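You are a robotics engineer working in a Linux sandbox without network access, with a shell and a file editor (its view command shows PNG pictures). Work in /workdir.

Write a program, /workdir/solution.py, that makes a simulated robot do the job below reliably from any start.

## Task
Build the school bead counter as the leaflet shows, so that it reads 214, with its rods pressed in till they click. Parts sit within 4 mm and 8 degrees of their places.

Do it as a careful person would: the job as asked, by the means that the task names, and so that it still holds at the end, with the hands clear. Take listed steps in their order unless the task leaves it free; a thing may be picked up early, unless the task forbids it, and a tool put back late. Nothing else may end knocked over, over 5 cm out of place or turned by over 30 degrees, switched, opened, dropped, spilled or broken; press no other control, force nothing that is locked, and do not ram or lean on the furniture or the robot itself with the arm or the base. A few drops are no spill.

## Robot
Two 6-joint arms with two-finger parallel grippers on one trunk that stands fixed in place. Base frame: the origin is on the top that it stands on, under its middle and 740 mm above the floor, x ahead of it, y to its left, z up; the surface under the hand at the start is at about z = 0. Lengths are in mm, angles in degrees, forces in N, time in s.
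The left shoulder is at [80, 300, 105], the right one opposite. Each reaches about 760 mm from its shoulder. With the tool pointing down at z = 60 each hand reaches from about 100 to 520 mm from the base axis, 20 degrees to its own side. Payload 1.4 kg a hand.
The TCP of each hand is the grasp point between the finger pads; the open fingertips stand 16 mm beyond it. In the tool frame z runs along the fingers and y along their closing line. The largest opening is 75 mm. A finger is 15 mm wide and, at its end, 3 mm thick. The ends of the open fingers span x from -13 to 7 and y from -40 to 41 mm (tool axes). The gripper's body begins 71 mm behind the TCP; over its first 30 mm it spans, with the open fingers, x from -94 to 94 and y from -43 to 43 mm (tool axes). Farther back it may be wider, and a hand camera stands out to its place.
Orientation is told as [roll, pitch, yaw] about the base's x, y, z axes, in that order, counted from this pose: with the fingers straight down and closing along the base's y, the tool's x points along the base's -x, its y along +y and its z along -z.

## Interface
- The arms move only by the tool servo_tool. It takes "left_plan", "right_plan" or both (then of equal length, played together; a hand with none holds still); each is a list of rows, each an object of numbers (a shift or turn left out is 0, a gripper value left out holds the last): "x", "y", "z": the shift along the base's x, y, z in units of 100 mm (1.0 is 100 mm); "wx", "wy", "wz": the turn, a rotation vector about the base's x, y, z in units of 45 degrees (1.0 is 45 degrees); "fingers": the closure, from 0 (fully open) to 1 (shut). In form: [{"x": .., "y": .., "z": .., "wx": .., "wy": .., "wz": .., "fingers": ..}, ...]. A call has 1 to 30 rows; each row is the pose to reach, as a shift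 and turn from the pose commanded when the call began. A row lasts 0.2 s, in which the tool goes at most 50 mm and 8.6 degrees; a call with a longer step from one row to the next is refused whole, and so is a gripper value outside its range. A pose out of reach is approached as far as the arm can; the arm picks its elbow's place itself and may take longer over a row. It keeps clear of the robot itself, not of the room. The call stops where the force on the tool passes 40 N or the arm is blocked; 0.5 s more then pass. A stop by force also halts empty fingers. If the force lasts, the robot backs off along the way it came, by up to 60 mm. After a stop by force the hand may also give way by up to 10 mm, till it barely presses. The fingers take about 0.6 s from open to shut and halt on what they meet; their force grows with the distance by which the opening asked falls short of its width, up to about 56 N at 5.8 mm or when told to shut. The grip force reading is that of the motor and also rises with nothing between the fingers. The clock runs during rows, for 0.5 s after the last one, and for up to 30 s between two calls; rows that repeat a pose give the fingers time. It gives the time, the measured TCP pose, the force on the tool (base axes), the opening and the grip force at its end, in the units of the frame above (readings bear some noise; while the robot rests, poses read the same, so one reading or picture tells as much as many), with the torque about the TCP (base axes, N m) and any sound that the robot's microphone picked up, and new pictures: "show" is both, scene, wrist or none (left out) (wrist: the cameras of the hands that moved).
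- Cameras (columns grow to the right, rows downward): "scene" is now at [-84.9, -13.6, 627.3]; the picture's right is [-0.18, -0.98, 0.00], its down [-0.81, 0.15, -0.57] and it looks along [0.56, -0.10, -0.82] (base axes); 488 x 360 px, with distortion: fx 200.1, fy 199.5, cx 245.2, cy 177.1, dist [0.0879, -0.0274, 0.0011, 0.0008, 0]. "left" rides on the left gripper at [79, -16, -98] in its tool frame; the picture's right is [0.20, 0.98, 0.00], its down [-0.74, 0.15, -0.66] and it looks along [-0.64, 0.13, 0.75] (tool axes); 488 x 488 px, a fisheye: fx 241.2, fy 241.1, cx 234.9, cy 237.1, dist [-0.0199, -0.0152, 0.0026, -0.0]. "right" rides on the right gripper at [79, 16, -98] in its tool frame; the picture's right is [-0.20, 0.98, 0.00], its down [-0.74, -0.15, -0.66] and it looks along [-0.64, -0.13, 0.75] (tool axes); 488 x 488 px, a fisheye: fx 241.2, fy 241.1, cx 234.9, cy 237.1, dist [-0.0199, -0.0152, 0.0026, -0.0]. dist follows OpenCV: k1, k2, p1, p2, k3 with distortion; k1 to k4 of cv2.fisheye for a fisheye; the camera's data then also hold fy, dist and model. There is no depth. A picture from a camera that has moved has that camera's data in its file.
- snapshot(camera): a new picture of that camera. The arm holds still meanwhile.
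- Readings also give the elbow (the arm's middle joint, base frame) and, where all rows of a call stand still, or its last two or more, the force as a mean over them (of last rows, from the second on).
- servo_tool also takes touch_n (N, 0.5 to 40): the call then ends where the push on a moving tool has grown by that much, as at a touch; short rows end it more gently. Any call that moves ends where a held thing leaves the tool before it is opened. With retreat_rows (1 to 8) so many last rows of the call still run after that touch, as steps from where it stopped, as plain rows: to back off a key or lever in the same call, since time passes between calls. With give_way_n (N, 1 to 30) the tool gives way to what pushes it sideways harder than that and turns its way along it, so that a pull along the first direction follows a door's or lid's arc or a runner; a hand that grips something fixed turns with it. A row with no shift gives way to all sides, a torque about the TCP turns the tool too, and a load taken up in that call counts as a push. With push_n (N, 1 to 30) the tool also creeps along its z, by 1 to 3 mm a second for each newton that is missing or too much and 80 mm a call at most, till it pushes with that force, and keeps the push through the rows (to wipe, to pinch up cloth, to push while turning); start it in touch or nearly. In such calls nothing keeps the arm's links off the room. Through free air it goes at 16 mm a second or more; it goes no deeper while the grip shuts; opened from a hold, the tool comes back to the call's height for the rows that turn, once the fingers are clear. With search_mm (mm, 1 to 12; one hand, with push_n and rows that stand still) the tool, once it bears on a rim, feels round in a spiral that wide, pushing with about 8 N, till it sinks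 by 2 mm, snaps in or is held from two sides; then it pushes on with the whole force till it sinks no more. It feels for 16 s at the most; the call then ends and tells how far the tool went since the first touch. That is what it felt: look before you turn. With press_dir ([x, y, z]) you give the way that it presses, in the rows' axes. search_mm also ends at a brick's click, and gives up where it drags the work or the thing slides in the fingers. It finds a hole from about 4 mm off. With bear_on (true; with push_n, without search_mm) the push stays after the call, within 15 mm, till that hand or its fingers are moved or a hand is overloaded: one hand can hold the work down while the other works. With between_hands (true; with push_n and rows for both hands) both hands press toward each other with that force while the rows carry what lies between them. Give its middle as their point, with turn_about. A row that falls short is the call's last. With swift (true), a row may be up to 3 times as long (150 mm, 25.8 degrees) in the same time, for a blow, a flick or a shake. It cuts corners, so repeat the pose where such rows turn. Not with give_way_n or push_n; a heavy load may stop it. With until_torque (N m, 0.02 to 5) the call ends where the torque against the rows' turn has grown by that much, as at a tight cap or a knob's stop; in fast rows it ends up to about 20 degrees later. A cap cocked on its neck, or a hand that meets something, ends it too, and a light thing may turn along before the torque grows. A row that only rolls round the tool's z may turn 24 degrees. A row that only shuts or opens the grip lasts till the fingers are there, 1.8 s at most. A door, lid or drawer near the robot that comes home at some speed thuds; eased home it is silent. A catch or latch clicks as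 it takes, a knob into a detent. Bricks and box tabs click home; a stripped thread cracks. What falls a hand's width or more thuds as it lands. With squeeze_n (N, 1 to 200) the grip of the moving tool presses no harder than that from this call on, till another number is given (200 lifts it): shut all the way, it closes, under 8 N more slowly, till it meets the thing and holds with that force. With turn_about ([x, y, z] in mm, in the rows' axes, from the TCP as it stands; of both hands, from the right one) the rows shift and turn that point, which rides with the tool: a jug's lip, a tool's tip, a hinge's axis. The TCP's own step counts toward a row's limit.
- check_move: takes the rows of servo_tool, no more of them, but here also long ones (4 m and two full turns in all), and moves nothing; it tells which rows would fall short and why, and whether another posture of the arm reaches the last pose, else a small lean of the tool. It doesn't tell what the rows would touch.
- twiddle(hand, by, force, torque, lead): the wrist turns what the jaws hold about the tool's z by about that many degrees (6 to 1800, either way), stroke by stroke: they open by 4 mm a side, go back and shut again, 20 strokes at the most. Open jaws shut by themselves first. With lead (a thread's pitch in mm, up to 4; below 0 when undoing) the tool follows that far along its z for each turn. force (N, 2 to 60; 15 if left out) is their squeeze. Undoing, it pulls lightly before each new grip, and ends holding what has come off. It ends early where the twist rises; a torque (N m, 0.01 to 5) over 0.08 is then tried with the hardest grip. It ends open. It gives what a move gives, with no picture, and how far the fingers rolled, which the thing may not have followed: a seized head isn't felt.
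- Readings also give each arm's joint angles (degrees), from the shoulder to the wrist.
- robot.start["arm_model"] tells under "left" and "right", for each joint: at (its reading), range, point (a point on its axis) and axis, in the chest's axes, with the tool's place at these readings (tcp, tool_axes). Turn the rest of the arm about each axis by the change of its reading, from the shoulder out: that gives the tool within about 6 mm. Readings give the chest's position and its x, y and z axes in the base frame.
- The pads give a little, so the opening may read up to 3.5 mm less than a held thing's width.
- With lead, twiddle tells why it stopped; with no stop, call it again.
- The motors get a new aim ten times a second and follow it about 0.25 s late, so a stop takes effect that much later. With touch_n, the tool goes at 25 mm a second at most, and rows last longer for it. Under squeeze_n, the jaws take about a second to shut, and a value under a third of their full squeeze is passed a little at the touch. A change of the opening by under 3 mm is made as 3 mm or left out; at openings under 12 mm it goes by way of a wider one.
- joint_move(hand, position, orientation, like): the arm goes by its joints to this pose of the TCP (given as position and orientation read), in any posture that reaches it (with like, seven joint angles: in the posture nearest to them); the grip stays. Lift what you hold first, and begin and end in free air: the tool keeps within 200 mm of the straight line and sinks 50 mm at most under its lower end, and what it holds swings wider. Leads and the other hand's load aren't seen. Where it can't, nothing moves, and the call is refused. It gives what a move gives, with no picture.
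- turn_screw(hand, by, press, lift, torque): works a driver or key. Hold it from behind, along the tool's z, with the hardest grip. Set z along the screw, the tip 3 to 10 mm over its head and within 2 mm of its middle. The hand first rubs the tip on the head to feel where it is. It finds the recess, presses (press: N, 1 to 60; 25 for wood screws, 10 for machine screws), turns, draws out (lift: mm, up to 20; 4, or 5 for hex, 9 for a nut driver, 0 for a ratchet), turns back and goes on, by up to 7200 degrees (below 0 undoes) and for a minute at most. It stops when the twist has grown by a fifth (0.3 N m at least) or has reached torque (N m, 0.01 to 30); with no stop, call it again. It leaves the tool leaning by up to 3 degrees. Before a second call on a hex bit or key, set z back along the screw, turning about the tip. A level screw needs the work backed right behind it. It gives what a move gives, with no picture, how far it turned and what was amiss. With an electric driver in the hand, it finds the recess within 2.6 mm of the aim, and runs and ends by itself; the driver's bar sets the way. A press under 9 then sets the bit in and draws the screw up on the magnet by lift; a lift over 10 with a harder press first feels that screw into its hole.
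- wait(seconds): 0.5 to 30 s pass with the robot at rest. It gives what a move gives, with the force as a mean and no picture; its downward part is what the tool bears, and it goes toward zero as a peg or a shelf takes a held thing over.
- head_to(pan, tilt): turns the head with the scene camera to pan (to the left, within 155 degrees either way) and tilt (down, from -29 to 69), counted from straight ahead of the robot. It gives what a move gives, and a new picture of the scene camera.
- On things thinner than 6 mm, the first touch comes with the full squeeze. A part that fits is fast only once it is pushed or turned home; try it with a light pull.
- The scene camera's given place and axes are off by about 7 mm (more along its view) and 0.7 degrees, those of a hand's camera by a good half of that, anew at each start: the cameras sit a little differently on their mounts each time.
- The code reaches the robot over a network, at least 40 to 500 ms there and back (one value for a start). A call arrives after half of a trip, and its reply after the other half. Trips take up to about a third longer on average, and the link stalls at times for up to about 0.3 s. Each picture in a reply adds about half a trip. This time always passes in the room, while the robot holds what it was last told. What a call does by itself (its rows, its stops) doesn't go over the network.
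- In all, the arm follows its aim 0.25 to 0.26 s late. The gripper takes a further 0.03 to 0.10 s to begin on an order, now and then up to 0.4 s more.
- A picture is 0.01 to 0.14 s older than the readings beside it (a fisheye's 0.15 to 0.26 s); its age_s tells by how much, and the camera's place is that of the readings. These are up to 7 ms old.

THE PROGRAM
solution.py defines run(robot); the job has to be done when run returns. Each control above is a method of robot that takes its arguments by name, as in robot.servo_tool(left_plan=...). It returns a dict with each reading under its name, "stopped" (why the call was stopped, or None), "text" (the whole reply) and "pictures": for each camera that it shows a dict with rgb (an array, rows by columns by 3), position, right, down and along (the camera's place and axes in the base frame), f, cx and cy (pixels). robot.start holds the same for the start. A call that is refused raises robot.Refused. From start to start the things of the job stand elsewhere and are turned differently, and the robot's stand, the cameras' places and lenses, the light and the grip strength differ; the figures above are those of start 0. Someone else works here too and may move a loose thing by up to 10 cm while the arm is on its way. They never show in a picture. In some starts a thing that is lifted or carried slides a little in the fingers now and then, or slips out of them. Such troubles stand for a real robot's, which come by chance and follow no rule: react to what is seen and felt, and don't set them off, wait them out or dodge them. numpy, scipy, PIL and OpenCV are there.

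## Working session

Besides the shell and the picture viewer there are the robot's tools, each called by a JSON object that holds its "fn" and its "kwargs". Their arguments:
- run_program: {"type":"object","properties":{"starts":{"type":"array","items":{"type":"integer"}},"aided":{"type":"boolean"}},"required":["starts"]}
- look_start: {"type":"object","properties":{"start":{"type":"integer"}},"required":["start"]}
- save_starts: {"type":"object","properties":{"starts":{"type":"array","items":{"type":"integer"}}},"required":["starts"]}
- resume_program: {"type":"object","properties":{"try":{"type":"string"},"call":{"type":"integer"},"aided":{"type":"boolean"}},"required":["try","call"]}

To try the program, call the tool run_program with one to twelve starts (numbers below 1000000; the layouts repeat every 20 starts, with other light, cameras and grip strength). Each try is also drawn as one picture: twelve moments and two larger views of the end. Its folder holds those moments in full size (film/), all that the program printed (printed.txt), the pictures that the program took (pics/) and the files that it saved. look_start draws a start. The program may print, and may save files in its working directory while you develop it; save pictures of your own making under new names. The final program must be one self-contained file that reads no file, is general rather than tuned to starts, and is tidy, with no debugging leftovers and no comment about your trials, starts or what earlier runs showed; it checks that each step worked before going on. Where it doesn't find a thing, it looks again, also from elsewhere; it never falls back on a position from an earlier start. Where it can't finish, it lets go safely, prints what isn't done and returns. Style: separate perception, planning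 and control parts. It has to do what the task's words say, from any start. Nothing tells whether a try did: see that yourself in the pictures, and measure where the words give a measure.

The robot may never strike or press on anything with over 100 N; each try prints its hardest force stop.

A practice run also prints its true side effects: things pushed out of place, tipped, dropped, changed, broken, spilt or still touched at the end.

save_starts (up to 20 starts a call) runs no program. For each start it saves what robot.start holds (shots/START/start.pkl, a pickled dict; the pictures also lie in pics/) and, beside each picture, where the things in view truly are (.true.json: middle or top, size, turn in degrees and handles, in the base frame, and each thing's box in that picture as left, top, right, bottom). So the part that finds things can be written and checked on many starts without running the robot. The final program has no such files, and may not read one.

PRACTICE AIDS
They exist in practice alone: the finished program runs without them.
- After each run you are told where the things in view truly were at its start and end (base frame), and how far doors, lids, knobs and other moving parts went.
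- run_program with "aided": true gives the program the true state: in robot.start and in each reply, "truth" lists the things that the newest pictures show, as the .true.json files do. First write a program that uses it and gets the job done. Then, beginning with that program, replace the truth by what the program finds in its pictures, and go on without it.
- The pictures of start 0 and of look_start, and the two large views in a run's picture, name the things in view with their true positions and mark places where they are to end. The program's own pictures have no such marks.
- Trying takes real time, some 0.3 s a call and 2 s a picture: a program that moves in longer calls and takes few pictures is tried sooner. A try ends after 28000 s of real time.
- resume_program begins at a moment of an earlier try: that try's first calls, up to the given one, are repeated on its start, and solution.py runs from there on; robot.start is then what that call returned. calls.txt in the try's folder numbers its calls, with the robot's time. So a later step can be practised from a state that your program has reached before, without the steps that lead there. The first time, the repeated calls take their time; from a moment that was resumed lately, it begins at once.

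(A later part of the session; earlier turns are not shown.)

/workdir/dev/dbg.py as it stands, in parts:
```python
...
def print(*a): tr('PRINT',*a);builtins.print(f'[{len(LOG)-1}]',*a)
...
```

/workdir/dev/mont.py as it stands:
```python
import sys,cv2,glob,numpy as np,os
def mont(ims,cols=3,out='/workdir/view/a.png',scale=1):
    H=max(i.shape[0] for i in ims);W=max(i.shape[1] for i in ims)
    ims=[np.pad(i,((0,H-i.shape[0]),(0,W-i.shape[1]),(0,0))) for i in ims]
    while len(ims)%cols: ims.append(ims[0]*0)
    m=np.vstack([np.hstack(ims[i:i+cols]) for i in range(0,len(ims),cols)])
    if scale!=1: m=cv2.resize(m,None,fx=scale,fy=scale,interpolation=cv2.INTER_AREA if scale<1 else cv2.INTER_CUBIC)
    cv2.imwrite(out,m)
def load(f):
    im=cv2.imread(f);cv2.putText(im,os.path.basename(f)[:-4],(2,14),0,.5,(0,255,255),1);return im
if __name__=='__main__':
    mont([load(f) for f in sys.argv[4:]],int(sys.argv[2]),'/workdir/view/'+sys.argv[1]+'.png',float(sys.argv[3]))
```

```bash
cd /workdir; cat src/50_control.py
```

```text
# ======================================================================================
# Control
# ======================================================================================

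class Setback(Exception):
    """A step didn't work, and may be tried again."""


def reading_of(reply, side):
    roll, pitch, yaw = reply[side + "_orientation"]
    return frame(reply[side + "_position"], rotation(EZ * yaw) @ rotation(EY * pitch) @ rotation(EX * roll) @ TOOL_DOWN)


def rows_between(start, poses):
    """The rows of a plan that leads from start through the poses."""
    rows, last = [], np.zeros(3)
    for pose in poses:
        turn = turn_of(pose[:3, :3] @ start[:3, :3].T)
        last = min(turn, turn - 360 * unit(turn), key=lambda option: np.linalg.norm(option - last))
        change = np.r_[(pose[:3, 3] - start[:3, 3]) / 100, last / 45]
        rows.append(dict(zip(("x", "y", "z", "wx", "wy", "wz"), change.tolist())))
    return rows


class Hand:
    """Moves one arm to true poses, and keeps its model in step with the readings.

    aim is the reading that was last asked for. In free air it is set to the present reading before
    each move, which takes out sag; in touch it is kept, so that the strain of the soft arm is known.
    """
    MOUNT_SIGMA = [3.3, 2.5, 3.3, 0.4, 0.4, 0.4]
    STIFFNESS = np.array([1.5, 1.5, 1.45, 0.4, 0.4, 0.4])
    MOST_ROWS = 22
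    MOST_LAG = 24.0
    MOST_STRAIN = 16.0

    def __init__(self, robot, belief, side):
        start = robot.start
        self.robot, self.side = robot, side
        self.aim = reading_of(start, side)
        self.arm = Arm(belief, side, np.add(start["chest position"], start["arm_model"][side]["point"][0]), self.aim)
        self.arm.opening = start[side + "_grip_width"]
        self.mount = inverse(self.aim) @ picture_pose(start["pictures"][side])
        self.camera = Camera(belief, self.mount, self.MOUNT_SIGMA, self.arm)
        self.fingers = Fingers(belief, self.arm)
        fit_parts(View(start["pictures"][side], self.camera, self.fingers), [self.fingers])
        self.sounds, self.leaning = "", False

    def view(self):
        picture = self.robot.snapshot(camera=self.side)["pictures"][self.side]
        self.arm.moved_to(picture_pose(picture) @ inverse(self.mount))
        return View(picture, self.camera, self.fingers)

    def clears_robot(self, readings):
        """Whether the arm could go through these readings without meeting the robot itself."""
        reply = self.robot.check_move(**{self.side + "_plan": rows_between(self.arm.reading, readings)})
        return "would meet" not in reply["text"]

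    def _play(self, readings, stride=38.0, opening=None):
        """Asks for these readings in turn, in rows no longer than stride."""
        steps = []
        for a, b in zip([self.aim] + readings, readings):
            distance, angle = gap_between(a, b)
            count = int(max(1, np.ceil(distance / stride), np.ceil(angle / 7.5)))
            steps += [between(a, b, (i + 1) / count) for i in range(count)]
        grip = {} if opening is None else {"fingers": 1 - opening / WIDEST}
        for first in range(0, len(steps), self.MOST_ROWS):
            batch = steps[first:first + self.MOST_ROWS]
            rows = [{**row, **grip} for row in rows_between(self.aim, batch)]
            reply = self.robot.servo_tool(**{self.side + "_plan": rows})
            self.arm.moved_to(reading_of(reply, self.side))
            self.arm.opening = reply[self.side + "_grip_width"]
            self.sounds += reply.get("heard") or ""
            self.leaning = "leant on" in reply["text"]
            self.aim = self.arm.reading if reply["stopped"] or "out of reach" in reply["text"] else batch[-1]
            if reply["stopped"]:
                raise Setback(f"the {self.side} arm was stopped: {reply['stopped']}")

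    def follow(self, poses, stride=38.0, opening=None):
        """Goes through free air."""
        self.aim = self.arm.reading
        self._play([self.arm.reading_for(pose) for pose in poses], stride, opening)
        if gap_between(poses[-1], self.arm.pose())[0] > self.MOST_LAG:
            raise Setback(f"the {self.side} arm is held up")

    def settle(self, pose, tolerance, point=(0, 0, 0)):
        """Goes through free air till a point of the tool's frame is within tolerance of its place, or nearly."""
        strain = np.zeros(3)
        for tries_left in range(7, -1, -1):
            now = self.arm.pose()
            miss, angle = apply(pose, point) - apply(now, point), gap_between(now, pose)[1]
            excess = np.linalg.norm(miss * [1, 1, 0.6]) - tolerance
            if (excess < 0 and angle < 1.0) or (excess < 2.5 and not tries_left):
                self.aim = self.arm.reading
                return
            self.follow([pose if angle > 0.6 else shifted(now, miss)], 12.0)
            strain += self.aim[:3, 3] - self.arm.reading[:3, 3]
            if self.leaning or np.linalg.norm(strain) > self.MOST_STRAIN:
                break
        self.aim = shifted(self.arm.reading, strain)
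        raise Setback(f"the {self.side} hand doesn't get to its place")

    def push(self, pose, stride, force=0.0):
        """Goes on in touch; with force, asks each joint for as much more as it yields when pressing down so hard."""
        joints = self.arm.joints_for(pose)
        tool, points, axes = self.arm.kinematics.chain(joints)
        torques = np.sum(axes * np.cross(tool[:3, 3] - points, -force * EZ), 1) / 1000
        self._play([self.arm.kinematics.chain(joints + torques / self.STIFFNESS)[0]] * 2, stride)

    def relax(self):
        """Takes back the strain of a push."""
        self._play([self.arm.reading] * 2, 10.0)

    def set_fingers(self, opening):
        self._play([self.aim], opening=opening)

    def spans(self, part):
        """Whether the fingers stand as far apart as the part is wide."""
        return -4.0 < self.arm.opening - 2 * part.half[1] < 0.3


class Worker:
    """The skills of the two hands: looking, travelling, picking up and mating."""
    HEAD_SIGMA = [8.0, 8.0, 8.0, 0.9, 0.9, 0.9]
    NUDGES = [(0, 0), (0, 0), (2, 0), (-2, 0), (0, 2), (0, -2), (4, 0), (-4, 0)]
    LEEWAYS = (10.0, 3.0)
    MOST_CHECKS = 100

    def __init__(self, robot):
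        self.robot, belief = robot, Belief()
        self.hands = [Hand(robot, belief, side) for side in ("right", "left")]
        self.head = Camera(belief, picture_pose(robot.start["pictures"]["scene"]), self.HEAD_SIGMA)
        self.scene = Scene(belief)
        self.planner = Planner(self.scene, [hand.arm for hand in self.hands])
        self.busy, self.goal, self.mated = self.hands[0], None, None

    # ---- Travelling

    def engage(self, arm):
        """Returns the hand of this arm, once the other one has made way."""
        if arm is not self.busy.arm:
            self.park(self.busy)
            self.busy = next(hand for hand in self.hands if hand.arm is arm)
        return self.busy

    def rise(self, hand):
        column = self.planner.column(hand.arm, hand.arm.pose())
        if column[-1][2, 3] > column[0][2, 3] + 6:
            hand.follow(column[1:])

    def travel(self, hand, pose, short=0.0, opening=None):
        """Goes up, across at cruising height, and down to short above a pose."""
        self.engage(hand.arm)
        self.rise(hand)
        self.check_load(hand)
        self.goal, column = pose, self.planner.column(hand.arm, pose)
        legs = self.planner.cruise(hand.arm, hand.arm.pose(), column[-1])
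        if legs is None:
            raise Setback(f"the {hand.side} arm has no clear way")
        hand.follow([step for leg in legs for step in leg + leg[-1:]], 45.0, opening)
        descent = [step for step in column[-2::-1] if step[2, 3] >= pose[2, 3] + short]
        if descent:
            hand.follow(descent)

    def park(self, hand):
        self.busy = hand
        if gap_between(hand.arm.pose(), self.planner.home(hand.arm))[0] > 30:
            self.travel(hand, self.planner.home(hand.arm))

    def first_in_reach(self, options, leeways=LEEWAYS):
        """The best of these grips or stances that keeps clear of the robot itself by one of the leeways, or None."""
        options = sorted(options, key=lambda option: -option.score)[:self.MOST_CHECKS]
        for leeway, option in itertools.product(leeways, options):
            hand = self.engage(option.arm)
            if hand.clears_robot(self.planner.trial_route(option.arm, option.pose(-option.depth), leeway)):
                return option
        return None

    def recover(self):
        """After a setback, frees the working hand, draws it up round the robot's body, and finds what has fallen.

        A part that is in its seat is let go rather than pulled at.
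        """
        hand = self.busy
        if self.goal is not None:
            self.planner.failed_at.append((hand.arm, self.goal))
        self.goal = None
        if self.mated:
            self.let_go(hand, self.mated)
        hand.relax()
        self._has_lost_load(hand)
        for column in self.planner.ways_up(hand.arm):
            if hand.clears_robot([hand.arm.reading_for(pose) for pose in column]):
                hand.follow(column)
                break
        for part in self.scene.parts:
            if part.fell:
                self.need(part)

    def heard(self, sound):
        return any(sound in hand.sounds for hand in self.hands)

    # ---- Looking

    def head_view(self):
        return View(self.robot.snapshot(camera="scene")["pictures"]["scene"], self.head)

    def _has_lost_load(self, hand):
        part = hand.arm.load
        if part is None or hand.spans(part):
            return False
        self.scene.dropped(part)
        return True

    def check_load(self, hand):
        part = hand.arm.load
        if self._has_lost_load(hand):
            raise Setback(f"the {part.name} has slipped out of the fingers")

    def look(self, hand, *wanted, around=None):
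        """Takes a picture with a hand's camera; returns whether it confirms all the wanted parts."""
        self.check_load(hand)
        confirmed = self.scene.observe(hand.view(), wanted, around)
        return all(part in confirmed for part in wanted)

    def go_to_lookout(self, hands, target, facing=None):
        """Brings the one of these hands that has the best view over a target; returns it, or None."""
        options = [(score + 3 * (hand is self.busy), hand, pose)
                   for hand in hands for score, pose in self.planner.lookouts(hand.arm, target, facing)]
        if not options:
            return None
        _, hand, pose = max(options, key=lambda option: option[0])
        self.travel(hand, pose)
        self.planner.looked_from.append((hand.arm, pose))
        return hand

    def inspect(self, part, target, facing=None):
        """Looks for a part around a target, from a lookout that hasn't been used yet if possible."""
        hand = self.go_to_lookout(self.hands, target, facing)
        return hand is not None and self.look(hand, part, around=target)

    def locate(self, part):
        """Searches for a lost part: with the head's camera, at its last place, and then all over the table."""
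        self.scene.overview(self.head_view())
        near = part.position() if part.known else self.busy.arm.pose()[:3, 3]
        last_places = [near, near - 90 * EX] if part.known else []
        return any(self.inspect(part, target) for target in last_places + self.planner.search_points(near))

    def need(self, part):
        """Finds a part if it is lost; a long one that has fallen is also looked at broadside, to learn how it lies."""
        if part.lost and self.locate(part) and part.fell and part.spine.any() and part.parent is None:
            side = unit(np.cross(part.pose()[:3, :3] @ part.spine, EZ))
            self.inspect(part, part.position(), -np.sign(side[0]) * side)
        if part.lost:
            raise Setback(f"the {part.name} isn't to be found")

    def confirm(self, part):
        """Whether a part shows where it has just been left, from here or else from other sides."""
        return self.look(self.busy, part) or any(self.inspect(part, part.position()) for _ in range(3))

    def calibrate(self, hand, target):
        """Lets a hand's camera learn from the base and the beads how its arm truly stands."""
        for _ in range(3):
            view = self.go_to_lookout([hand], target) and hand.view()
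            if view and self.scene.calibrate(view):
                self.scene.observe(view)
                return
        raise Setback(f"the {hand.side} camera doesn't recognise the parts")

    def _still_holds(self, hand, anchor, option, planned):
        """Looks at the part that a grip or stance refers to; returns whether that is still about as planned."""
        self.look(hand, anchor)
        if anchor.lost:
            raise Setback(f"the {anchor.name} isn't where it was")
        distance, angle = gap_between(planned, option.pose())
        return distance < 15 and angle < 5

    # ---- Picking up and putting down

    def _choose_grip(self, parts, seat):
        """A grip that brings one of the parts to the seat, or else a grip or drag that takes it to a better place."""
        if all(part.root().lost for part in parts):
            self.need(parts[0].root())
        parts = sorted((part for part in parts if not part.root().lost),
                       key=lambda part: (part.lost, np.linalg.norm(part.position() - seat.pose()[:3, 3])))
        offers = (lambda part: self.planner.grips(part, [seat]),
                  lambda part: self.planner.grips(part, self.planner.relay_places(part, seat)),
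                  self.planner.drags)
        for leeway, offer, part in itertools.product(self.LEEWAYS, offers, parts):
            grip = self.first_in_reach(offer(part), [leeway])
            if grip:
                return grip
        for part in parts:
            part.root().lost = True
        raise Setback(f"there is no way to grip the {parts[0].name}")

    def _reach_for(self, grip):
        """Brings the fingers to a part in steps, looking before each; returns the hand."""
        hand, part, planned = self.engage(grip.arm), grip.part, grip.pose()
        self.travel(hand, planned, 60.0 if isinstance(part, Rod) else 45.0, grip.opening)
        for gap, tolerance in ((18.0, 2.0), (0.0, 1.0)):
            if not self._still_holds(hand, part.root(), grip, planned):
                raise Setback(f"the {part.name} lies otherwise than planned")
            hand.settle(grip.pose(gap), tolerance)
        return hand

    def pick(self, grip):
        hand, part = self._reach_for(grip), grip.part
        hand.set_fingers(0.0)
        if not hand.spans(part):
            hand.set_fingers(grip.opening)
            self.scene.dropped(part)
            raise Setback(f"the fingers have missed the {part.name}")
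        self.scene.grasped(hand.arm, part)

    def drag(self, drag):
        hand, bead, start = self._reach_for(drag), drag.part, drag.pose(-drag.PRESS)
        for share in np.linspace(0, 1, int(np.linalg.norm(drag.way) / 20) + 2):
            hand.push(shifted(start, share * drag.way), 5.0, 2.0)
        hand.relax()
        self.scene.set_down(bead, bead.position() + drag.way)
        self.rise(hand)
        self.confirm(bead)

    def let_go(self, hand, seat):
        """Opens the fingers on a part that is at its seat, and draws the hand up."""
        hand.relax()
        hand.set_fingers(hand.arm.load.OPENINGS[-1])
        self.scene.released(hand.arm, seat)
        self.mated = None
        if seat.retreat:
            hand.follow([hand.arm.pose() @ frame(-seat.retreat * EZ)], 10.0)
        self.rise(hand)

    def put_down(self, hand, places):
        """Leaves the held part at the first of these resting places that it can be brought to."""
        part = hand.arm.load
        stances = (self.first_in_reach(self.planner.stances(hand.arm, place)) for place in places)
        stance = next(filter(None, stances), None)
        if stance is None:
            raise Setback(f"there is no way to put the {part.name} down")
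        self.travel(hand, stance.pose(), 35.0)
        if stance.depth:
            self.mate(hand, stance)
        else:
            self.look(hand)
            with contextlib.suppress(Setback):
                hand.settle(stance.pose(3.0), 1.5)
        hand.push(stance.pose(-stance.depth - 2.0), 3.0)
        self.let_go(hand, stance.seat)
        if not part.lost:
            self.look(hand, part)

    def unload(self, hand):
        if hand.arm.load:
            self.put_down(hand, self.planner.resting_places(hand.arm.load))

    def take(self, parts, seat):
        """Gets one of the parts into a hand; returns that hand."""
        for _ in range(4):
            for hand in self.hands:
                if hand.arm.load in parts:
                    return hand
            grip = self._choose_grip(parts, seat)
            (self.drag if isinstance(grip, Drag) else self.pick)(grip)
        raise Setback(f"the {parts[0].name} can't be got at")

    def bring(self, parts, seat):
        """Brings one of the parts high over the seat, changing the grip on the way if need be; returns the stance."""
        for _ in range(5):
            hand = self.take(parts, seat)
            stance = self.first_in_reach(self.planner.stances(hand.arm, seat))
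            if stance is None:
                self.put_down(hand, self.planner.relay_places(hand.arm.load, seat))
                continue
            planned = stance.pose()
            self.travel(hand, planned, CRUISE)
            if self._still_holds(hand, self.scene.base, stance, planned):
                return stance
        raise Setback(f"there is no way to bring the {parts[0].name} to its place")

    # ---- Mating

    def _line_up(self, hand, stance, planned):
        """Comes down in steps till a picture shows the part just over its seat."""
        for gap in (18.0, 5.0, 5.0, 5.0):
            hand.settle(stance.pose(gap), 2.0 if gap > 5 else 1.5, stance.end())
            if not self._still_holds(hand, stance.seat.body.root(), stance, planned):
                raise Setback(f"the {stance.part.name} or its seat has shifted")
            if gap_between(hand.arm.pose(), stance.pose(5.0))[0] < 3.5:
                break

    def mate(self, hand, stance):
        """Starts the held part into its seat, and feels that it goes in."""
        part, seat, planned = stance.part, stance.seat, stance.pose()
        for nudge in self.NUDGES:
            self._line_up(hand, stance, planned)
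            nudge = rotation(EZ * bearing(-stance.pose()[:3, 0])) @ [*nudge, 0.0]
            hand.settle(shifted(stance.pose(3.0), nudge), 0.6, stance.end())
            hand.push(shifted(stance.pose(-part.PROBE), nudge), 4.0)
            self.check_load(hand)
            if -seat.gap(part) > part.ENTERED:
                self.scene.entered(part, seat)
                self.mated = seat
                return
            self.scene.missed(part, seat)
            hand.push(shifted(stance.pose(8.0), nudge), 6.0)
        raise Setback(f"the {part.name} doesn't go in")

    def regrip(self, rod, seat):
        """Grips a rod that stands loose in its seat; returns the stance that the hand then has."""
        hand = self.take([rod], seat)
        self.mated = seat
        return Stance(hand.arm, seat, flat_frame(np.zeros(3), rod.heading() - bearing(seat.pose()[:3, 0])), 0.0)

    def press(self, hand, stance):
        """Pushes the held rod home, harder each time till it clicks; easing off in between lets it straighten."""
        for force in (17.0, 25.0, 33.0):
            with contextlib.suppress(Setback):
                hand.push(stance.pose(-stance.depth), 6.0, force)
            if not self.heard("snap"):
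                hand.relax()
            if self.heard("snap"):
                return
```

```bash
cd /workdir; awk -F'[][ ]' '$2>=394' runs/026_start136/trace.txt | cut -c1-200 | grep -v "chosen NoneType" | sed 's/ look .* | B \[/ look B [/' | head -190
```

```text
[616 375s] PRINT threading a red bead: there is no way to grip the red bead
[620 511s] overview [('B', [258.0, -83.0]), ('bt', [224.0, 152.0]), ('rt', [233.0, -344.0]), ('RL', [201.0, -345.0]), ('R', [116.0, 215.0]), ('Y', [195.0, 152.0]), ('G', [251.0, 178.0]), ('G', [252.0,
[622 520s] lookout l [129. 175. 218.] L27 d-11 m6 at [115.8 215.4   6.5]
[623 520s] look B99/r82/r99/R99 bt99 R94 Y99 G99 G99 G99 | R [117.1 215.6   6.5] e[11.1 -0.4 -0.5]
[757 529s] chosen Grip r [125. 211.  18.] L40 d67 m25 59.7 [3.0] rejected 6
[757 529s] PICK red bead r [125. 211.  18.] L40 d67 m25 o 50
[761 601s] look bt99 R79 Y84 G97 | R [116.5 216.6   6.5] e[10.5  0.6 -0.5]
[763 603s] look bt99 R75 Y99 G93 | R [116.1 216.7   6.5] e[10.1  0.7 -0.5]
[765 607s] grasped 32.2 [ 1.1  0.  13.8] [-37.   -0.  -43.7]
[766 607s] chosen Stance r [204. -59. 178.] L40 d-0 m38 26.5 None rejected 0
[767 610s] HEARD None STOP stopped in row 11 (right hand): the arm was blocked (hand on the robot's body); the commanded pose is now the measured one
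[767 610s] TEXT ['stops so far: 1', "stopped in row 11 (right hand): the arm was blocked (hand on the robot's body); the commanded pose is now the measured one"]
[767 610s] PRINT threading a red bead: the right arm was stopped: stopped in row 11 (right hand): the arm was blocked (hand on the robot's body); the commanded pose is now the measured one
[768 612s] TEXT ['stops so far: 1']
[770 615s] TEXT ['stops so far: 1']
[771 615s] chosen Stance r [204. -59. 178.] L40 d-0 m38 26.5 None rejected 0
[772 620s] TEXT ['stops so far: 1']
[773 622s] TEXT ['stops so far: 1']
[774 622s] look B [258.3 -82.1  15. ] e[12.3  2.9  0. ] | R [206.1 -50.9 195.9] e[12.1  2.1  1.9] held [-0.   0.1  0.1  0.1 -0.4 -0.1]
[775 624s] TEXT ['stops so far: 1']
[776 624s] look B [258.  -81.8  15. ] e[12.   3.2  0. ] | R [209.3 -51.9 185.2] e[12.3  3.1  1.2] held [-0.3  0.1  1.2  0.2 -0.1 -0.2]
[777 626s] TEXT ['stops so far: 1']
[778 627s] TEXT ['stops so far: 1']
[779 627s] look B [258.  -81.8  15. ] e[12.   3.2  0. ] | R [208.1 -53.2 173.1] e[12.1  1.8  3.1] held [ 0.3  0.  -0.7  0.2  3.  -0.1]
[780 630s] TEXT ['stops so far: 1']
[781 631s] TEXT ['stops so far: 1']
[782 632s] TEXT ['stops so far: 1']
[783 634s] TEXT ['stops so far: 1']
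[783 634s] push 0 rest [ 2.8  4.4 10.4] F [0.2 1.1 3.2] w 32.0
[783 634s] MISSED [ 0.  -6.  -4.2]
[784 635s] TEXT ['stops so far: 1']
[784 635s] push 0 rest [-0.1 -3.  -2. ] F [-0.4 -1.1 -1.3] w 32.0
[785 637s] TEXT ['stops so far: 1']
[786 637s] look B [258.1 -81.9  15. ] e[12.1  3.1  0. ] | R [207.  -47.1 179.2] e[12.   2.9  0.2] held [ 1.1  0.5  1.8  0.5  7.6 -0.4]
[786 637s] PRINT threading a red bead: the red bead or its seat has shifted
[787 639s] TEXT ['stops so far: 1']
[789 640s] TEXT ['stops so far: 1']
[790 640s] chosen Stance r [204. -63. 178.] L49 d15 m45 24.0 None rejected 0
[791 643s] TEXT ['stops so far: 1']
[792 643s] look B [258.1 -81.5  15. ] e[12.1  3.5  0. ] | R [205.6 -53.  191.7] e[11.6  3.   0.7] held [ 0.8  0.5  1.7  0.6  8.4 -0.4]
[793 645s] TEXT ['stops so far: 1']
[794 645s] look B [258.  -81.7  15. ] e[12.   3.3  0. ] | R [206.5 -52.3 185.9] e[11.5  2.7  0.9] held [ 0.8  0.5  1.9  0.7  8.9 -0.5]
[795 648s] TEXT ['stops so far: 1']
[796 649s] TEXT ['stops so far: 1']
[797 649s] look B [257.9 -81.6  15. ] e[11.9  3.4  0. ] | R [206.7 -52.3 172.8] e[11.7  2.7  0.8] held [ 0.6  0.6  1.7  0.7  9.  -0.5]
[798 651s] TEXT ['stops so far: 1']
[799 652s] TEXT ['stops so far: 1']
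[800 653s] TEXT ['stops so far: 1']
[801 654s] TEXT ['stops so far: 1']
[802 655s] TEXT ['stops so far: 1']
[803 656s] TEXT ['stops so far: 1']
[804 657s] TEXT ['stops so far: 1']
[804 657s] unsettled [-0.1 -0.5 -0.6] 0.2 F [-0.2 -0.5  0.2]
[805 659s] TEXT ['stops so far: 1']
[805 659s] push 0 rest [0.7 3.6 8.5] F [ 0.4 -0.1  2.1] w 32.0
[805 659s] MISSED [ 1.2 -4.2 -6.2]
[806 661s] TEXT ['stops so far: 1']
[806 661s] push 0 rest [-4.7 -4.  -8.2] F [-1.  -0.4 -0.7] w 32.0
[807 662s] TEXT ['stops so far: 1']
[808 662s] look B [257.4 -81.6  15. ] e[14.4  5.4  0. ] | R [205.1 -50.4 184.2] e[11.1  0.6  2.2] held [ 1.3  0.8 -0.7  0.8  6.9 -0.7]
[809 664s] TEXT ['stops so far: 1']
[810 664s] look B [256.2 -82.8  15. ] e[13.2  4.2  0. ] | R [204.8 -51.2 173.2] e[11.8  1.8  3.2] held [ 1.4  0.9 -0.7  0.9  7.  -0.7]
[811 667s] TEXT ['stops so far: 1']
[812 668s] TEXT ['stops so far: 1']
[813 670s] TEXT ['stops so far: 1']
[813 670s] push 0 rest [ 3.1  3.6 10.8] F [-0.5 -1.1  2.3] w 32.0
[813 670s] MISSED [-1.1 -5.4 -3.9]
[814 672s] TEXT ['stops so far: 1']
[814 672s] push 0 rest [ 0.4 -0.7 -1.4] F [-0.7 -0.3  0. ] w 32.0
[815 672s] TEXT ['stops so far: 1']
[816 674s] TEXT ['stops so far: 1']
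[817 674s] look B [255.5 -83.9  15. ] e[12.5  4.1  0. ] | R [204.5 -53.9 184.2] e[10.5  0.1  4.2] held [ 1.6  1.  -2.   0.9  5.6 -0.7]
[818 676s] TEXT ['stops so far: 1']
[819 677s] TEXT ['stops so far: 1']
[820 677s] look B [255.2 -84.3  15. ] e[12.2  3.7  0. ] | R [203.9 -54.9 169.9] e[10.9  0.1  3.9] held [ 2.   1.  -2.4  0.9  5.5 -0.7]
[821 679s] TEXT ['stops so far: 1']
[822 680s] TEXT ['stops so far: 1']
[823 682s] TEXT ['stops so far: 1']
[823 682s] push 0 rest [ 4.5  7.  14.4] F [-0.1 -0.4  3.9] w 32.0
[823 682s] MISSED [ -0.  -11.   -0.2]
[824 684s] TEXT ['stops so far: 1']
[824 684s] push 0 rest [ 0.1  2.6 -1.9] F [-0.7 -0.7  0.1] w 32.0
[825 685s] TEXT ['stops so far: 1']
[826 685s] look B [255.1 -84.7  15. ] e[12.1  3.3  0. ] | R [203.5 -55.4 183.5] e[10.5 -0.4  3.5] held [ 1.9  1.  -2.2  0.9  5.4 -0.7]
[827 688s] TEXT ['stops so far: 1']
[828 689s] TEXT ['stops so far: 1']
[829 689s] look B [255.1 -84.9  15. ] e[12.1  3.1  0. ] | R [201.8 -56.7 172.1] e[10.8 -0.7  3.1] held [ 2.   1.  -2.1  0.8  5.1 -0.7]
[830 691s] TEXT ['stops so far: 1']
[831 692s] TEXT ['stops so far: 1']
[832 693s] TEXT ['stops so far: 1']
[833 694s] TEXT ['stops so far: 1']
[834 695s] TEXT ['stops so far: 1']
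[835 696s] TEXT ['stops so far: 1']
[836 697s] TEXT ['stops so far: 1']
[836 697s] unsettled [0.5 0.2 2. ] 0.3 F [-0.1 -0.5  0.5]
[837 699s] TEXT ['stops so far: 1']
[837 699s] push 0 rest [ 2.9  5.2 11.4] F [-1.3  0.   2.8] w 32.0
[837 699s] MISSED [-0.6 -4.6 -3.4]
[838 701s] TEXT ['stops so far: 1']
[838 701s] push 0 rest [-0.4 -0.4 -0. ] F [-0.9 -0.2 -0.5] w 32.0
[839 702s] TEXT ['stops so far: 1']
[840 702s] look B [254.9 -85.   15. ] e[11.9  3.   0. ] | R [202.1 -58.  183.6] e[10.1 -2.   4.6] held [ 2.5  1.  -3.3  0.9  4.4 -0.7]
[840 702s] PRINT threading a red bead: the red bead or its seat has shifted
[841 704s] TEXT ['stops so far: 1']
[843 706s] TEXT ['stops so far: 1']
[843 706s] PUT DOWN [array([280.,   0.,   6.]), array([340.,   0.,   6.]), array([ 240., -180.,    6.]), array([340.,  60.,   6.])]
[844 706s] chosen Stance r [276.   3.  16.] L45 d-99 m3 -9.2 None rejected 0
[845 712s] TEXT ['stops so far: 1']
[846 716s] TEXT ['stops so far: 1']
[846 716s] lag 0.9 3.5 [-0.8 -0.3  0.3] F [ 0.3 -0.8  0.2]
[847 717s] TEXT ['right hand out of reach, approached as far as the arm can: row 1 (row 1: joint 6 at its end (1 is at the shoulder); short by 5.0 mm and 1.0 degrees)', 'stops so far: 1']
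[847 717s] PRINT threading a red bead: the right arm is held up
[848 718s] TEXT ['stops so far: 1']
[850 719s] TEXT ['stops so far: 1']
[851 719s] chosen Stance r [200. -61. 177.] L44 d-13 m42 23.8 None rejected 0
[852 721s] TEXT ['stops so far: 1']
[853 726s] TEXT ['stops so far: 1']
[854 728s] TEXT ['stops so far: 1']
[854 728s] lag 5.6 5.6 [0.9 3.5 4.2] F [ 0.  -0.3 -0.2]
[855 728s] look B [255.4 -84.9  15. ] e[12.4  3.1  0. ] | R [202.7 -53.3 198.6] e[ 8.7 -0.3  3.6] held [ 2.6  1.1 -3.4  0.9  4.1 -0.8]
[856 731s] TEXT ['stops so far: 1']
[857 731s] look B [255.4 -85.   15. ] e[12.4  3.   0. ] | R [203.5 -59.6 185.3] e[ 8.5 -0.6  3.3] held [ 2.7  1.1 -3.4  0.9  3.8 -0.8]
[858 733s] TEXT ['stops so far: 1']
[859 734s] TEXT ['stops so far: 1']
[860 734s] look B [255.3 -85.1  15. ] e[12.3  2.9  0. ] | R [201.  -59.1 171.3] e[ 8.  -0.1  3.3] held [ 2.7  1.1 -3.4  0.9  3.8 -0.8]
[861 736s] TEXT ['stops so far: 1']
[862 737s] TEXT ['stops so far: 1']
[863 739s] TEXT ['stops so far: 1']
[863 739s] push 0 rest [ 4.1  7.3 13.4] F [-0.7 -1.   3.9] w 32.0
[863 739s] MISSED [-0.  -9.6 -1.5]
[864 741s] TEXT ['stops so far: 1']
[864 741s] push 0 rest [ 1.7 -1.1  0.1] F [-0.2 -0.1  0.4] w 32.0
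[865 742s] TEXT ['stops so far: 1']
[866 742s] look B [255.3 -84.8  15. ] e[12.3  3.2  0. ] | R [202.3 -56.9 183.8] e[8.3 0.1 3.8] held [ 2.7  1.1 -3.6  0.9  3.7 -0.8]
[867 744s] TEXT ['stops so far: 1']
[868 745s] TEXT ['stops so far: 1']
[869 745s] look B [255.4 -85.1  15. ] e[12.4  2.9  0. ] | R [202.4 -56.4 170.4] e[ 8.4 -0.4  4.4] held [ 2.8  1.2 -3.5  1.   3.5 -0.9]
[870 748s] TEXT ['stops so far: 1']
[871 749s] TEXT ['stops so far: 1']
[872 750s] TEXT ['stops so far: 1']
[873 751s] TEXT ['stops so far: 1']
[874 753s] TEXT ['stops so far: 1']
[874 753s] push 0 rest [ 2.9  5.  13.9] F [-0.6 -0.3  3.7] w 32.0
[874 753s] MISSED [ 0.  -6.5 -0.8]
[875 754s] TEXT ['stops so far: 1']
[875 754s] push 0 rest [ 1.3 -0.2 -0. ] F [-0.3 -0.7 -0.6] w 32.0
[876 756s] TEXT ['stops so far: 1']
[877 756s] look B [255.1 -84.7  15. ] e[12.1  3.3  0. ] | R [202.1 -56.7 185. ] e[8.1 0.3 4. ] held [ 2.9  1.2 -3.4  1.   3.2 -0.9]
[878 758s] TEXT ['stops so far: 1']
[879 758s] look B [255.5 -84.8  15. ] e[12.5  3.2  0. ] | R [204.5 -55.9 173.2] e[8.5 0.1 3.2] held [ 2.8  1.2 -3.3  1.1  3.  -1. ]
[880 760s] TEXT ['stops so far: 1']
[881 762s] TEXT ['stops so far: 1']
[882 763s] TEXT ['stops so far: 1']
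[883 764s] TEXT ['stops so far: 1']
[884 764s] TEXT ['stops so far: 1']
[885 766s] TEXT ['stops so far: 1']
[886 766s] TEXT ['stops so far: 1']
[886 766s] unsettled [ 1.1 -1.5 -0.9] 0.3 F [0.3 0.7 0.6]
[887 768s] TEXT ['stops so far: 1']
[887 768s] push 0 rest [ 1.7  5.  13.9] F [ 0.2 -1.3  2.6] w 32.0
[887 768s] MISSED [ 0.5 -7.9 -0.8]
[888 770s] TEXT ['stops so far: 1']
[888 770s] push 0 rest [-0.6  0.2 -0.7] F [ 0.5  0.4 -0.2] w 32.0
[889 771s] TEXT ['stops so far: 1']
[890 771s] look B [255.5 -84.9  15. ] e[12.5  3.1  0. ] | R [201.7 -57.3 184.1] e[ 8.7 -0.3  3.1] held [ 2.9  1.2 -3.4  1.2  2.7 -1.1]
[891 774s] TEXT ['stops so far: 1']
[892 775s] TEXT ['stops so far: 1']
[893 775s] look B [255.5 -84.9  15. ] e[12.5  3.1  0. ] | R [205.5 -54.5 172.1] e[ 8.5 -0.5  4.1] held [ 2.9  1.2 -3.4  1.3  2.4 -1.2]
[894 777s] TEXT ['stops so far: 1']
[895 778s] TEXT ['stops so far: 1']
[896 779s] TEXT ['stops so far: 1']
[897 780s] TEXT ['stops so far: 1']
[898 781s] TEXT ['stops so far: 1']
[899 782s] TEXT ['stops so far: 1']
[900 783s] TEXT ['stops so far: 1']
[900 783s] unsettled [-1.3 -0.1 -0.7] 0.6 F [ 0.4 -0.2  0.1]
[901 785s] TEXT ['stops so far: 1']
[901 785s] push 0 rest [ 3.6  5.1 13.2] F [-1.1 -0.1  4.4] w 32.0
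[901 785s] MISSED [-0.1 -4.9 -1.5]
[902 787s] TEXT ['stops so far: 1']
[902 787s] push 0 rest [-0.5 -1.3 -1.1] F [ 0.5  0.  -1.1] w 32.0
[903 788s] TEXT ['stops so far: 1']
[904 788s] look B [255.7 -85.1  15. ] e[12.7  2.9  0. ] | R [201.3 -56.4 184.5] e[ 8.3 -1.4  4.5] held [ 3.   1.3 -3.8  1.4  2.1 -1.3]
[905 790s] TEXT ['stops so far: 1']
[906 791s] TEXT ['stops so far: 1']
[907 791s] look B [255.6 -84.8  15. ] e[12.6  3.2  0. ] | R [204.9 -57.4 171.1] e[ 7.9 -0.4  4.1] held [ 3.   1.3 -3.8  1.5  2.  -1.4]
[908 794s] TEXT ['stops so far: 1']
[909 794s] TEXT ['stops so far: 1']
[910 795s] TEXT ['stops so far: 1']
[911 797s] TEXT ['stops so far: 1']
```

```bash
cd /workdir; ls runs/026_start136/*.jpg | tr '\n' ' ' | sed 's/runs\/026_start136\///g'; python3 dev/mont.py a 3 0.9 runs/026_start136/o{761,763,774,779,786,797}.jpg
```

```text
o000.jpg o004.jpg o009.jpg o010.jpg o012.jpg o016.jpg o018.jpg o024.jpg o026.jpg o028.jpg o036.jpg o040.jpg o042.jpg o049.jpg o052.jpg o054.jpg o063.jpg o067.jpg o070.jpg o078.jpg o080.jpg o082.jpg o091.jpg o095.jpg o098.jpg o107.jpg o109.jpg o112.jpg o122.jpg o127.jpg o366.jpg o620.jpg o623.jpg o761.jpg o763.jpg o774.jpg o776.jpg o779.jpg o786.jpg o792.jpg o794.jpg o797.jpg o808.jpg o810.jpg o817.jpg o820.jpg o826.jpg o829.jpg o840.jpg o855.jpg o857.jpg o860.jpg o866.jpg o869.jpg o877.jpg o879.jpg o890.jpg o893.jpg o904.jpg o907.jpg o914.jpg o916.jpg o922.jpg o925.jpg o930.jpg o933.jpg o946.jpg o953.jpg 
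```

View /workdir/view/a.png

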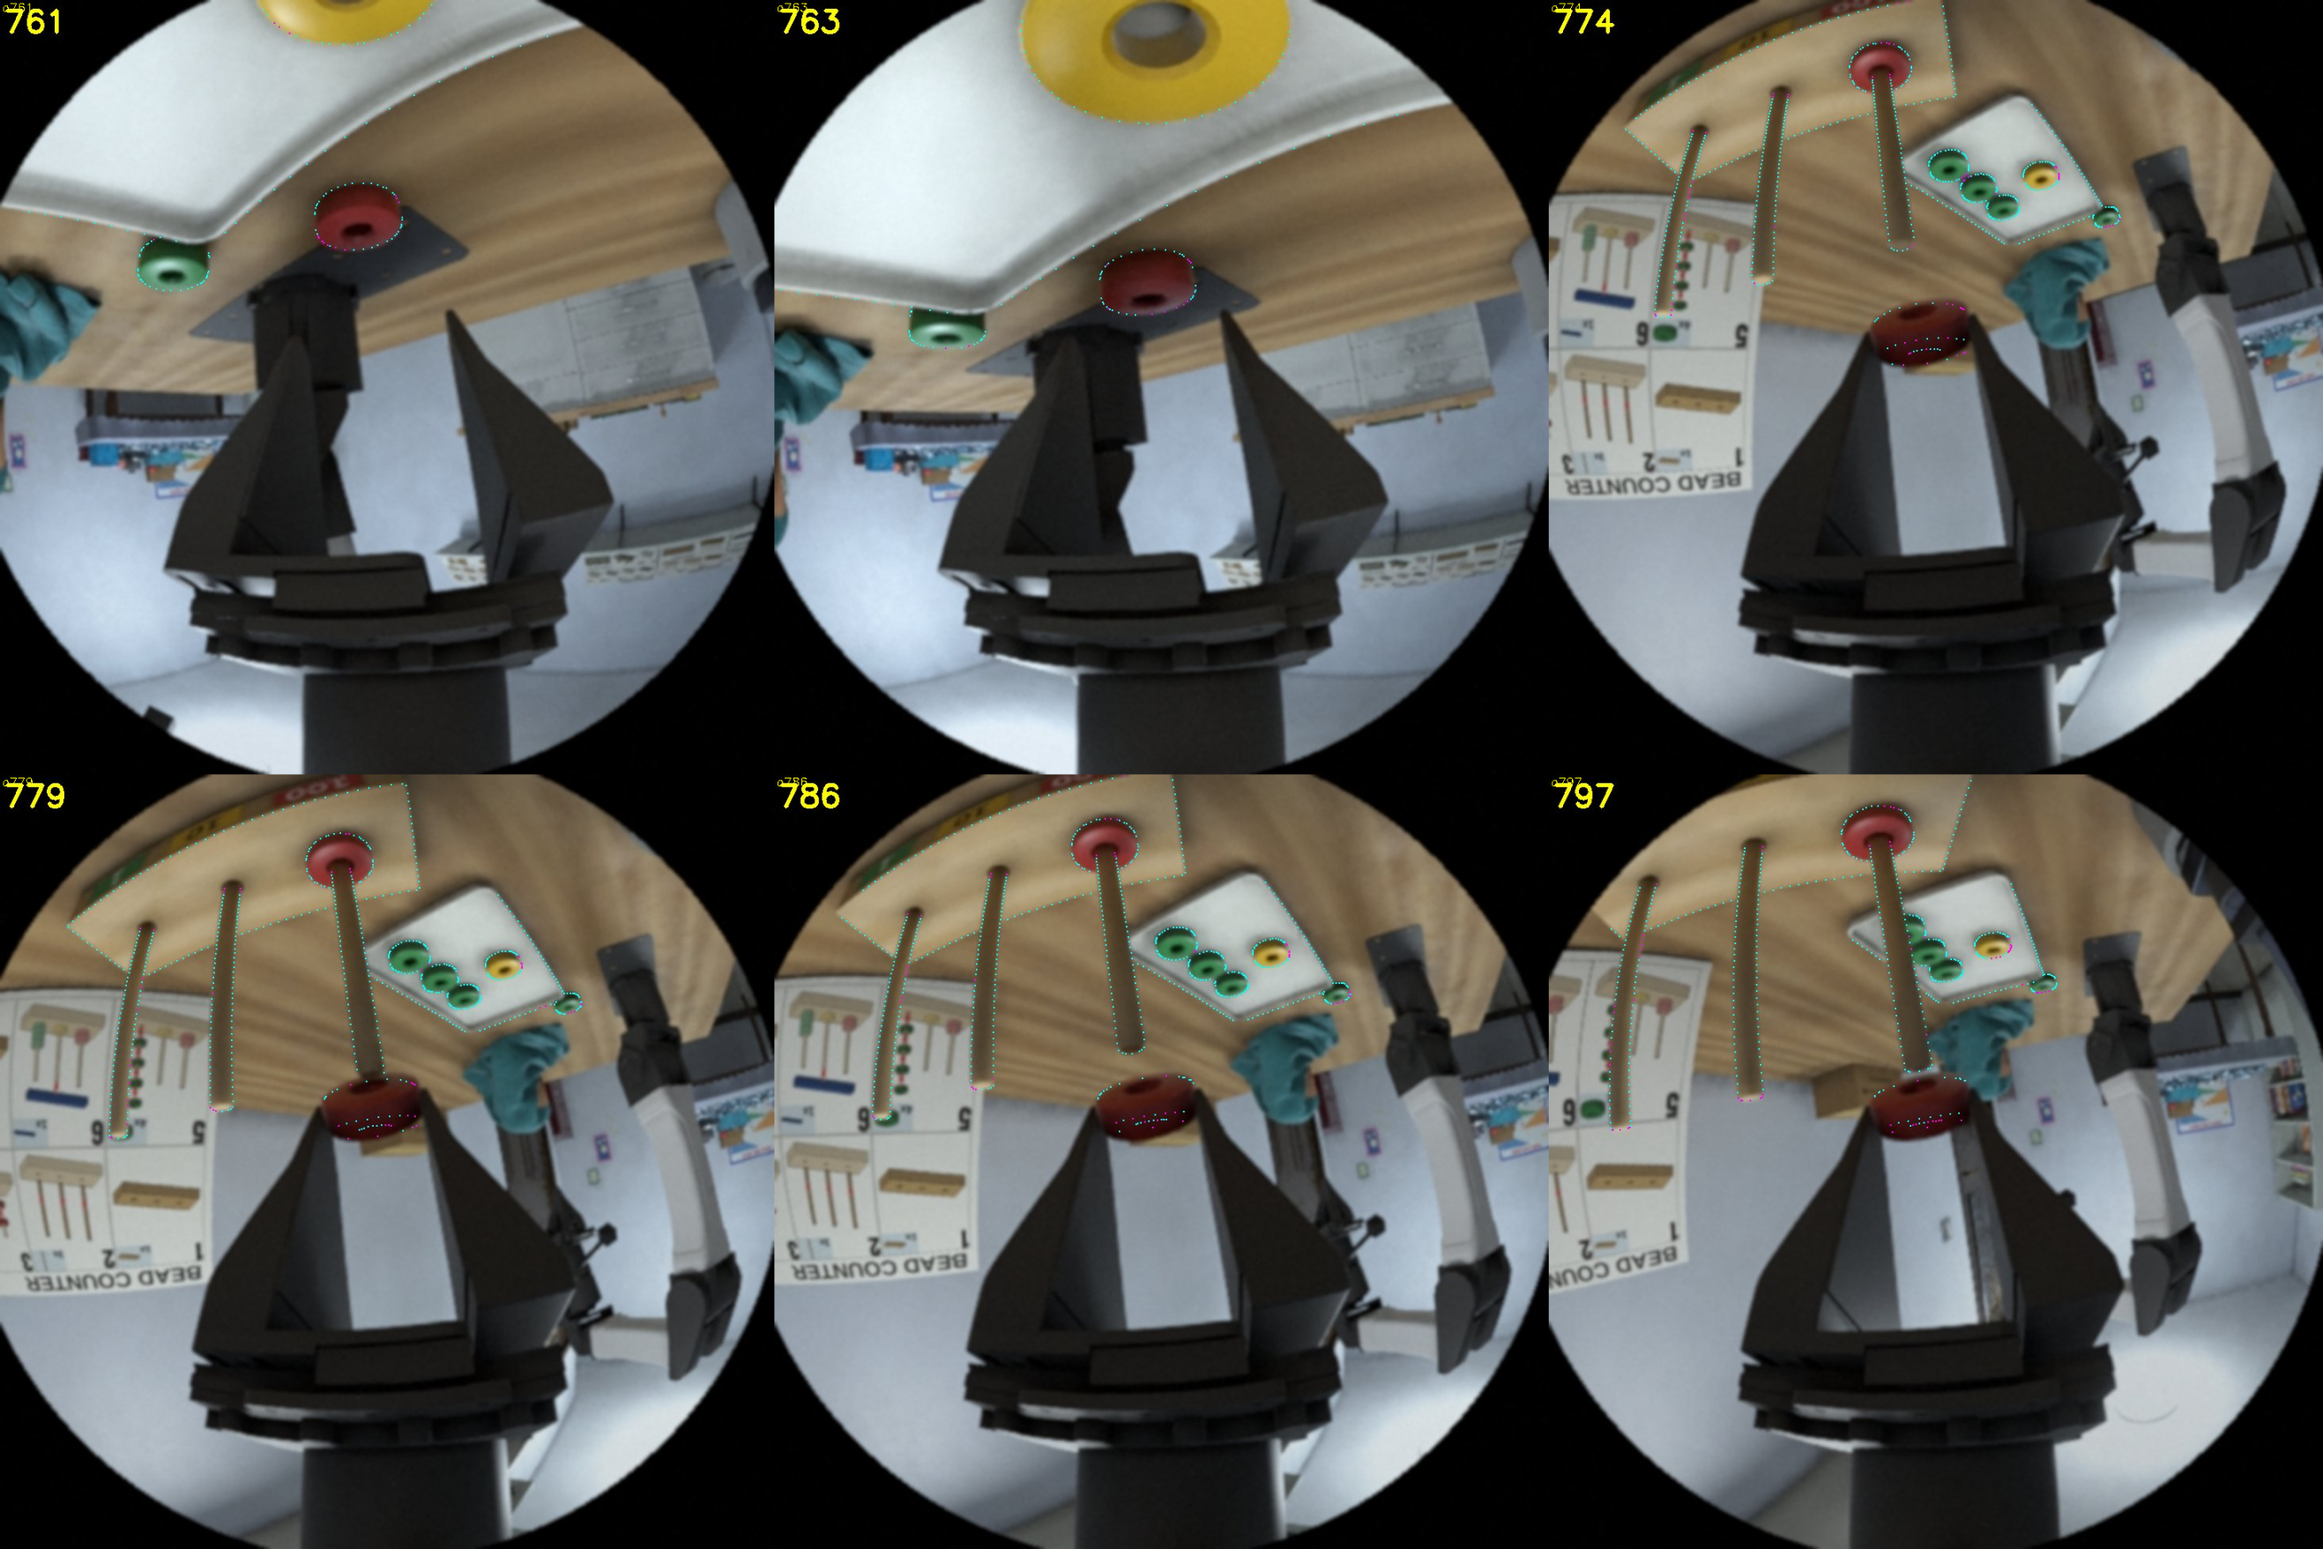

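```bash
cd /workdir; cat > /tmp/t5.py <<'E'
import pickle,sys,numpy as np
L=pickle.load(open('/workdir/runs/026_start136/log.pkl','rb'))
for i in (764,765,767,768,770):
    n,a,r=L[i]
    print(i,n,{k:r[k] for k in r if k.startswith('right_') and k not in('right_elbow',)}, r.get('left_joint angles'), r.get('left_elbow'))
    if i==767:
        for row in a['right_plan']: print({k:round(v,2) for k,v in row.items()})
        print(r['text'][:600])
E
python3 /tmp/t5.py; grep -n "class Bead" -A48 src/20_parts.py
```

```text
764 servo_tool {'right_position': [126.2, 200.9, 16.0], 'right_orientation': [0.9, -38.0, 152.7], 'right_contact_force': [-0.2, 0.8, -0.8], 'right_torque': [-0.01, 0.03, 0.04], 'right_grip_width': 50.0, 'right_finger_force': 0.1, 'right_joint angles': [74.9, 51.7, 0.0, 56.8, 63.2, 52.8, -75.3]} [-42.9, -8.4, 0.0, 88.2, 74.2, 89.3, -1.2] [46.1, 287.0, 366.0]
765 servo_tool {'right_position': [126.3, 200.8, 15.3], 'right_orientation': [1.2, -37.9, 152.4], 'right_contact_force': [-0.1, -0.3, 0.8], 'right_mean force': [-0.1, -0.85, 0.4], 'right_torque': [0.02, -0.02, 0.0], 'right_grip_width': 32.2, 'right_finger_force': 50.2, 'right_joint angles': [74.9, 52.0, 0.0, 56.5, 63.5, 52.8, -75.3]} [-42.9, -8.4, 0.0, 88.2, 74.2, 89.3, -1.2] [46.1, 287.0, 366.0]
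767 servo_tool {'right_position': [132.6, 203.6, 40.9], 'right_orientation': [1.7, -32.1, 153.8], 'right_contact_force': [-1.9, -2.1, -5.3], 'right_torque': [-0.02, -0.09, -0.05], 'right_grip_width': 32.2, 'right_finger_force': 50.1, 'right_joint angles': [76.1, 57.5, 0.0, 38.9, 77.9, 58.3, -76.6]} [-43.0, -8.5, 0.0, 88.2, 74.2, 89.3, -1.2] [46.1, 287.0, 366.0]
{'x': -0.0, 'y': -0.0, 'z': 0.17, 'wx': 0.0, 'wy': -0.0, 'wz': -0.0}
{'x': -0.0, 'y': -0.0, 'z': 0.34, 'wx': 0.0, 'wy': -0.0, 'wz': -0.0}
{'x': -0.0, 'y': -0.0, 'z': 0.51, 'wx': 0.0, 'wy': -0.0, 'wz': -0.0}
{'x': -0.0, 'y': -0.0, 'z': 0.68, 'wx': 0.0, 'wy': -0.0, 'wz': -0.0}
{'x': -0.0, 'y': -0.01, 'z': 0.85, 'wx': 0.02, 'wy': -0.0, 'wz': -0.0}
{'x': -0.0, 'y': -0.0, 'z': 1.01, 'wx': 0.07, 'wy': -0.01, 'wz': -0.0}
{'x': -0.0, 'y': -0.0, 'z': 1.18, 'wx': 0.11, 'wy': -0.01, 'wz': -0.0}
{'x': -0.0, 'y': -0.0, 'z': 1.34, 'wx': 0.15, 'wy': -0.02, 'wz': -0.0}
{'x': -0.0, 'y': 0.0, 'z': 1.51, 'wx': 0.2, 'wy': -0.02, 'wz': -0.0}
{'x': -0.0, 'y': 0.0, 'z': 1.67, 'wx': 0.26, 'wy': -0.03, 'wz': -0.0}
{'x': -0.0, 'y': 0.01, 'z': 1.83, 'wx': 0.31, 'wy': -0.04, 'wz': -0.0}
time_s: 610.4
left_position: [263.8, 488.1, 233.7]
left_orientation: [-0.1, -26.1, 41.6]
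left_contact_force: [0.0, -0.2, 0.3]
left_torque: [0.01, 0.0, 0.03]
left_grip_width: 0.0
left_finger_force: 34.8
left_joint angles: [-43.0, -8.5, 0.0, 88.2, 74.2, 89.3, -1.2]
left_elbow: [46.1, 287.0, 366.0]
right_position: [132.6, 203.6, 40.9]
right_orientation: [1.7, -32.1, 153.8]
right_contact_force: [-1.9, -2.1, -5.3]
right_torque: [-0.02, -0.09, -0.05]
right_grip_width: 32.2
right_finger_force: 50.1
right_joint angles: [76.1, 57.5, 0.0, 38.9, 77.9, 58.3, -76.6]
right_elbow: [118.2, -64.2, 246.9]
right
768 servo_tool {'right_position': [132.5, 203.5, 40.9], 'right_orientation': [1.7, -32.1, 153.8], 'right_contact_force': [-0.6, 0.7, -2.2], 'right_mean force': [-0.41, 0.91, -2.31], 'right_torque': [0.0, -0.09, -0.04], 'right_grip_width': 32.2, 'right_finger_force': 50.1, 'right_joint angles': [76.1, 57.5, 0.0, 38.9, 77.9, 58.3, -76.6]} [-43.0, -8.4, 0.0, 88.2, 74.2, 89.3, -1.2] [46.1, 287.0, 366.0]
770 servo_tool {'right_position': [131.6, 203.9, 201.4], 'right_orientation': [-19.0, -37.5, 165.7], 'right_contact_force': [-0.5, -1.3, -0.8], 'right_torque': [0.04, 0.0, 0.01], 'right_grip_width': 32.0, 'right_finger_force': 48.9, 'right_joint angles': [75.0, 44.7, 0.0, 28.4, 83.8, 54.6, -76.8]} [-42.9, -8.4, 0.0, 88.2, 74.2, 89.3, -1.2] [46.1, 287.0, 366.0]
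285:class Bead(Part):
286-    half = np.array([17.0, 17.0, 6.5])
287-    is_round = True
288-    least_support = 0.45
289-    edge_sigma = 1.2
290-    OPENINGS, PROBE, ENTERED = (50, 44), 15.0, 7.5
291-    HELD_SIGMA = np.array([1.2, 0.4, 1.5, 0.7, 2.0, 0.0])
292-    SEATED_SIGMA = np.array([0.8, 0.8, 0.5, 0.5, 0.5, 0.0])
293-    POSTURES = ((0, 0, 0.0), (0, 5, 0.4))
294-    _HULL = np.vstack([ring(13.6 + 3.2 * np.cos(angle), sign * (3.3 + 3.2 * np.sin(angle)), 72)
295-                       for sign in (1, -1) for angle in np.linspace(0, np.pi / 2, 5)])
296-
297-    def __init__(self, belief, colour):
298-        super().__init__(belief)
299-        self.colour, self.name = colour, colour + " bead"
300-
301-    @property
302-    def stray_merit(self):
303-        return 0.7 * self.is_held()
304-
305-    def marks(self):
306-        return np.zeros((1, 3))
307-
308-    def outline(self, eye):
309-        """The silhouette; from close by also the near rims of the top and of the hole, as the top mirrors the room."""
310-        edges = [silhouette(self._HULL, eye, np.arange(0, 360, 7.5))]
311-        for radius, z, count in ((15.9, 5.55, 30), (5.6, 6.0, 24)) if self.is_held() else ():
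312-            rim = round_edge(z * EZ, radius, count)
313-            edges.append(rim[rim[:, 2] @ unit(eye * [1, 1, 0]) > radius / 28])
314-        return np.vstack(edges)
315-
316-
317-class Rail(Part):
318-    """The rail; its z is upward however it lies, and roll tells how far its sockets are turned about x from below."""
319-    name = "rail"
320-    spine = 72 * EX
321-    colour = "blue"
322-    stray_merit = 0.7
323-    OPENINGS, PROBE, ENTERED = (50, 40, 34), 12.0, 6.0
324-    HELD_SIGMA = np.array([1.5, 0.4, 1.5, 0.7, 2.0, 0.7])
325-    SEATED_SIGMA = np.array([2.0, 2.0, 3.0, 1.5, 2.0, 1.0])
326-    POSTURES = tuple((roll, slope, 0.12 * bool(slope) + 0.02 * bool(roll)) for roll in (0, 90) for slope in (0, 7, -7))
327-    UPRIGHT = np.array([82.5, 13.0, 9.0])
328-    ROUNDING = 0.4
329-    SOCKET_DEPTH = 10.0
330-
331-    @property
332-    def half(self):
333-        return self.UPRIGHT[[0, 2, 1]] if self.roll % 180 else self.UPRIGHT
```

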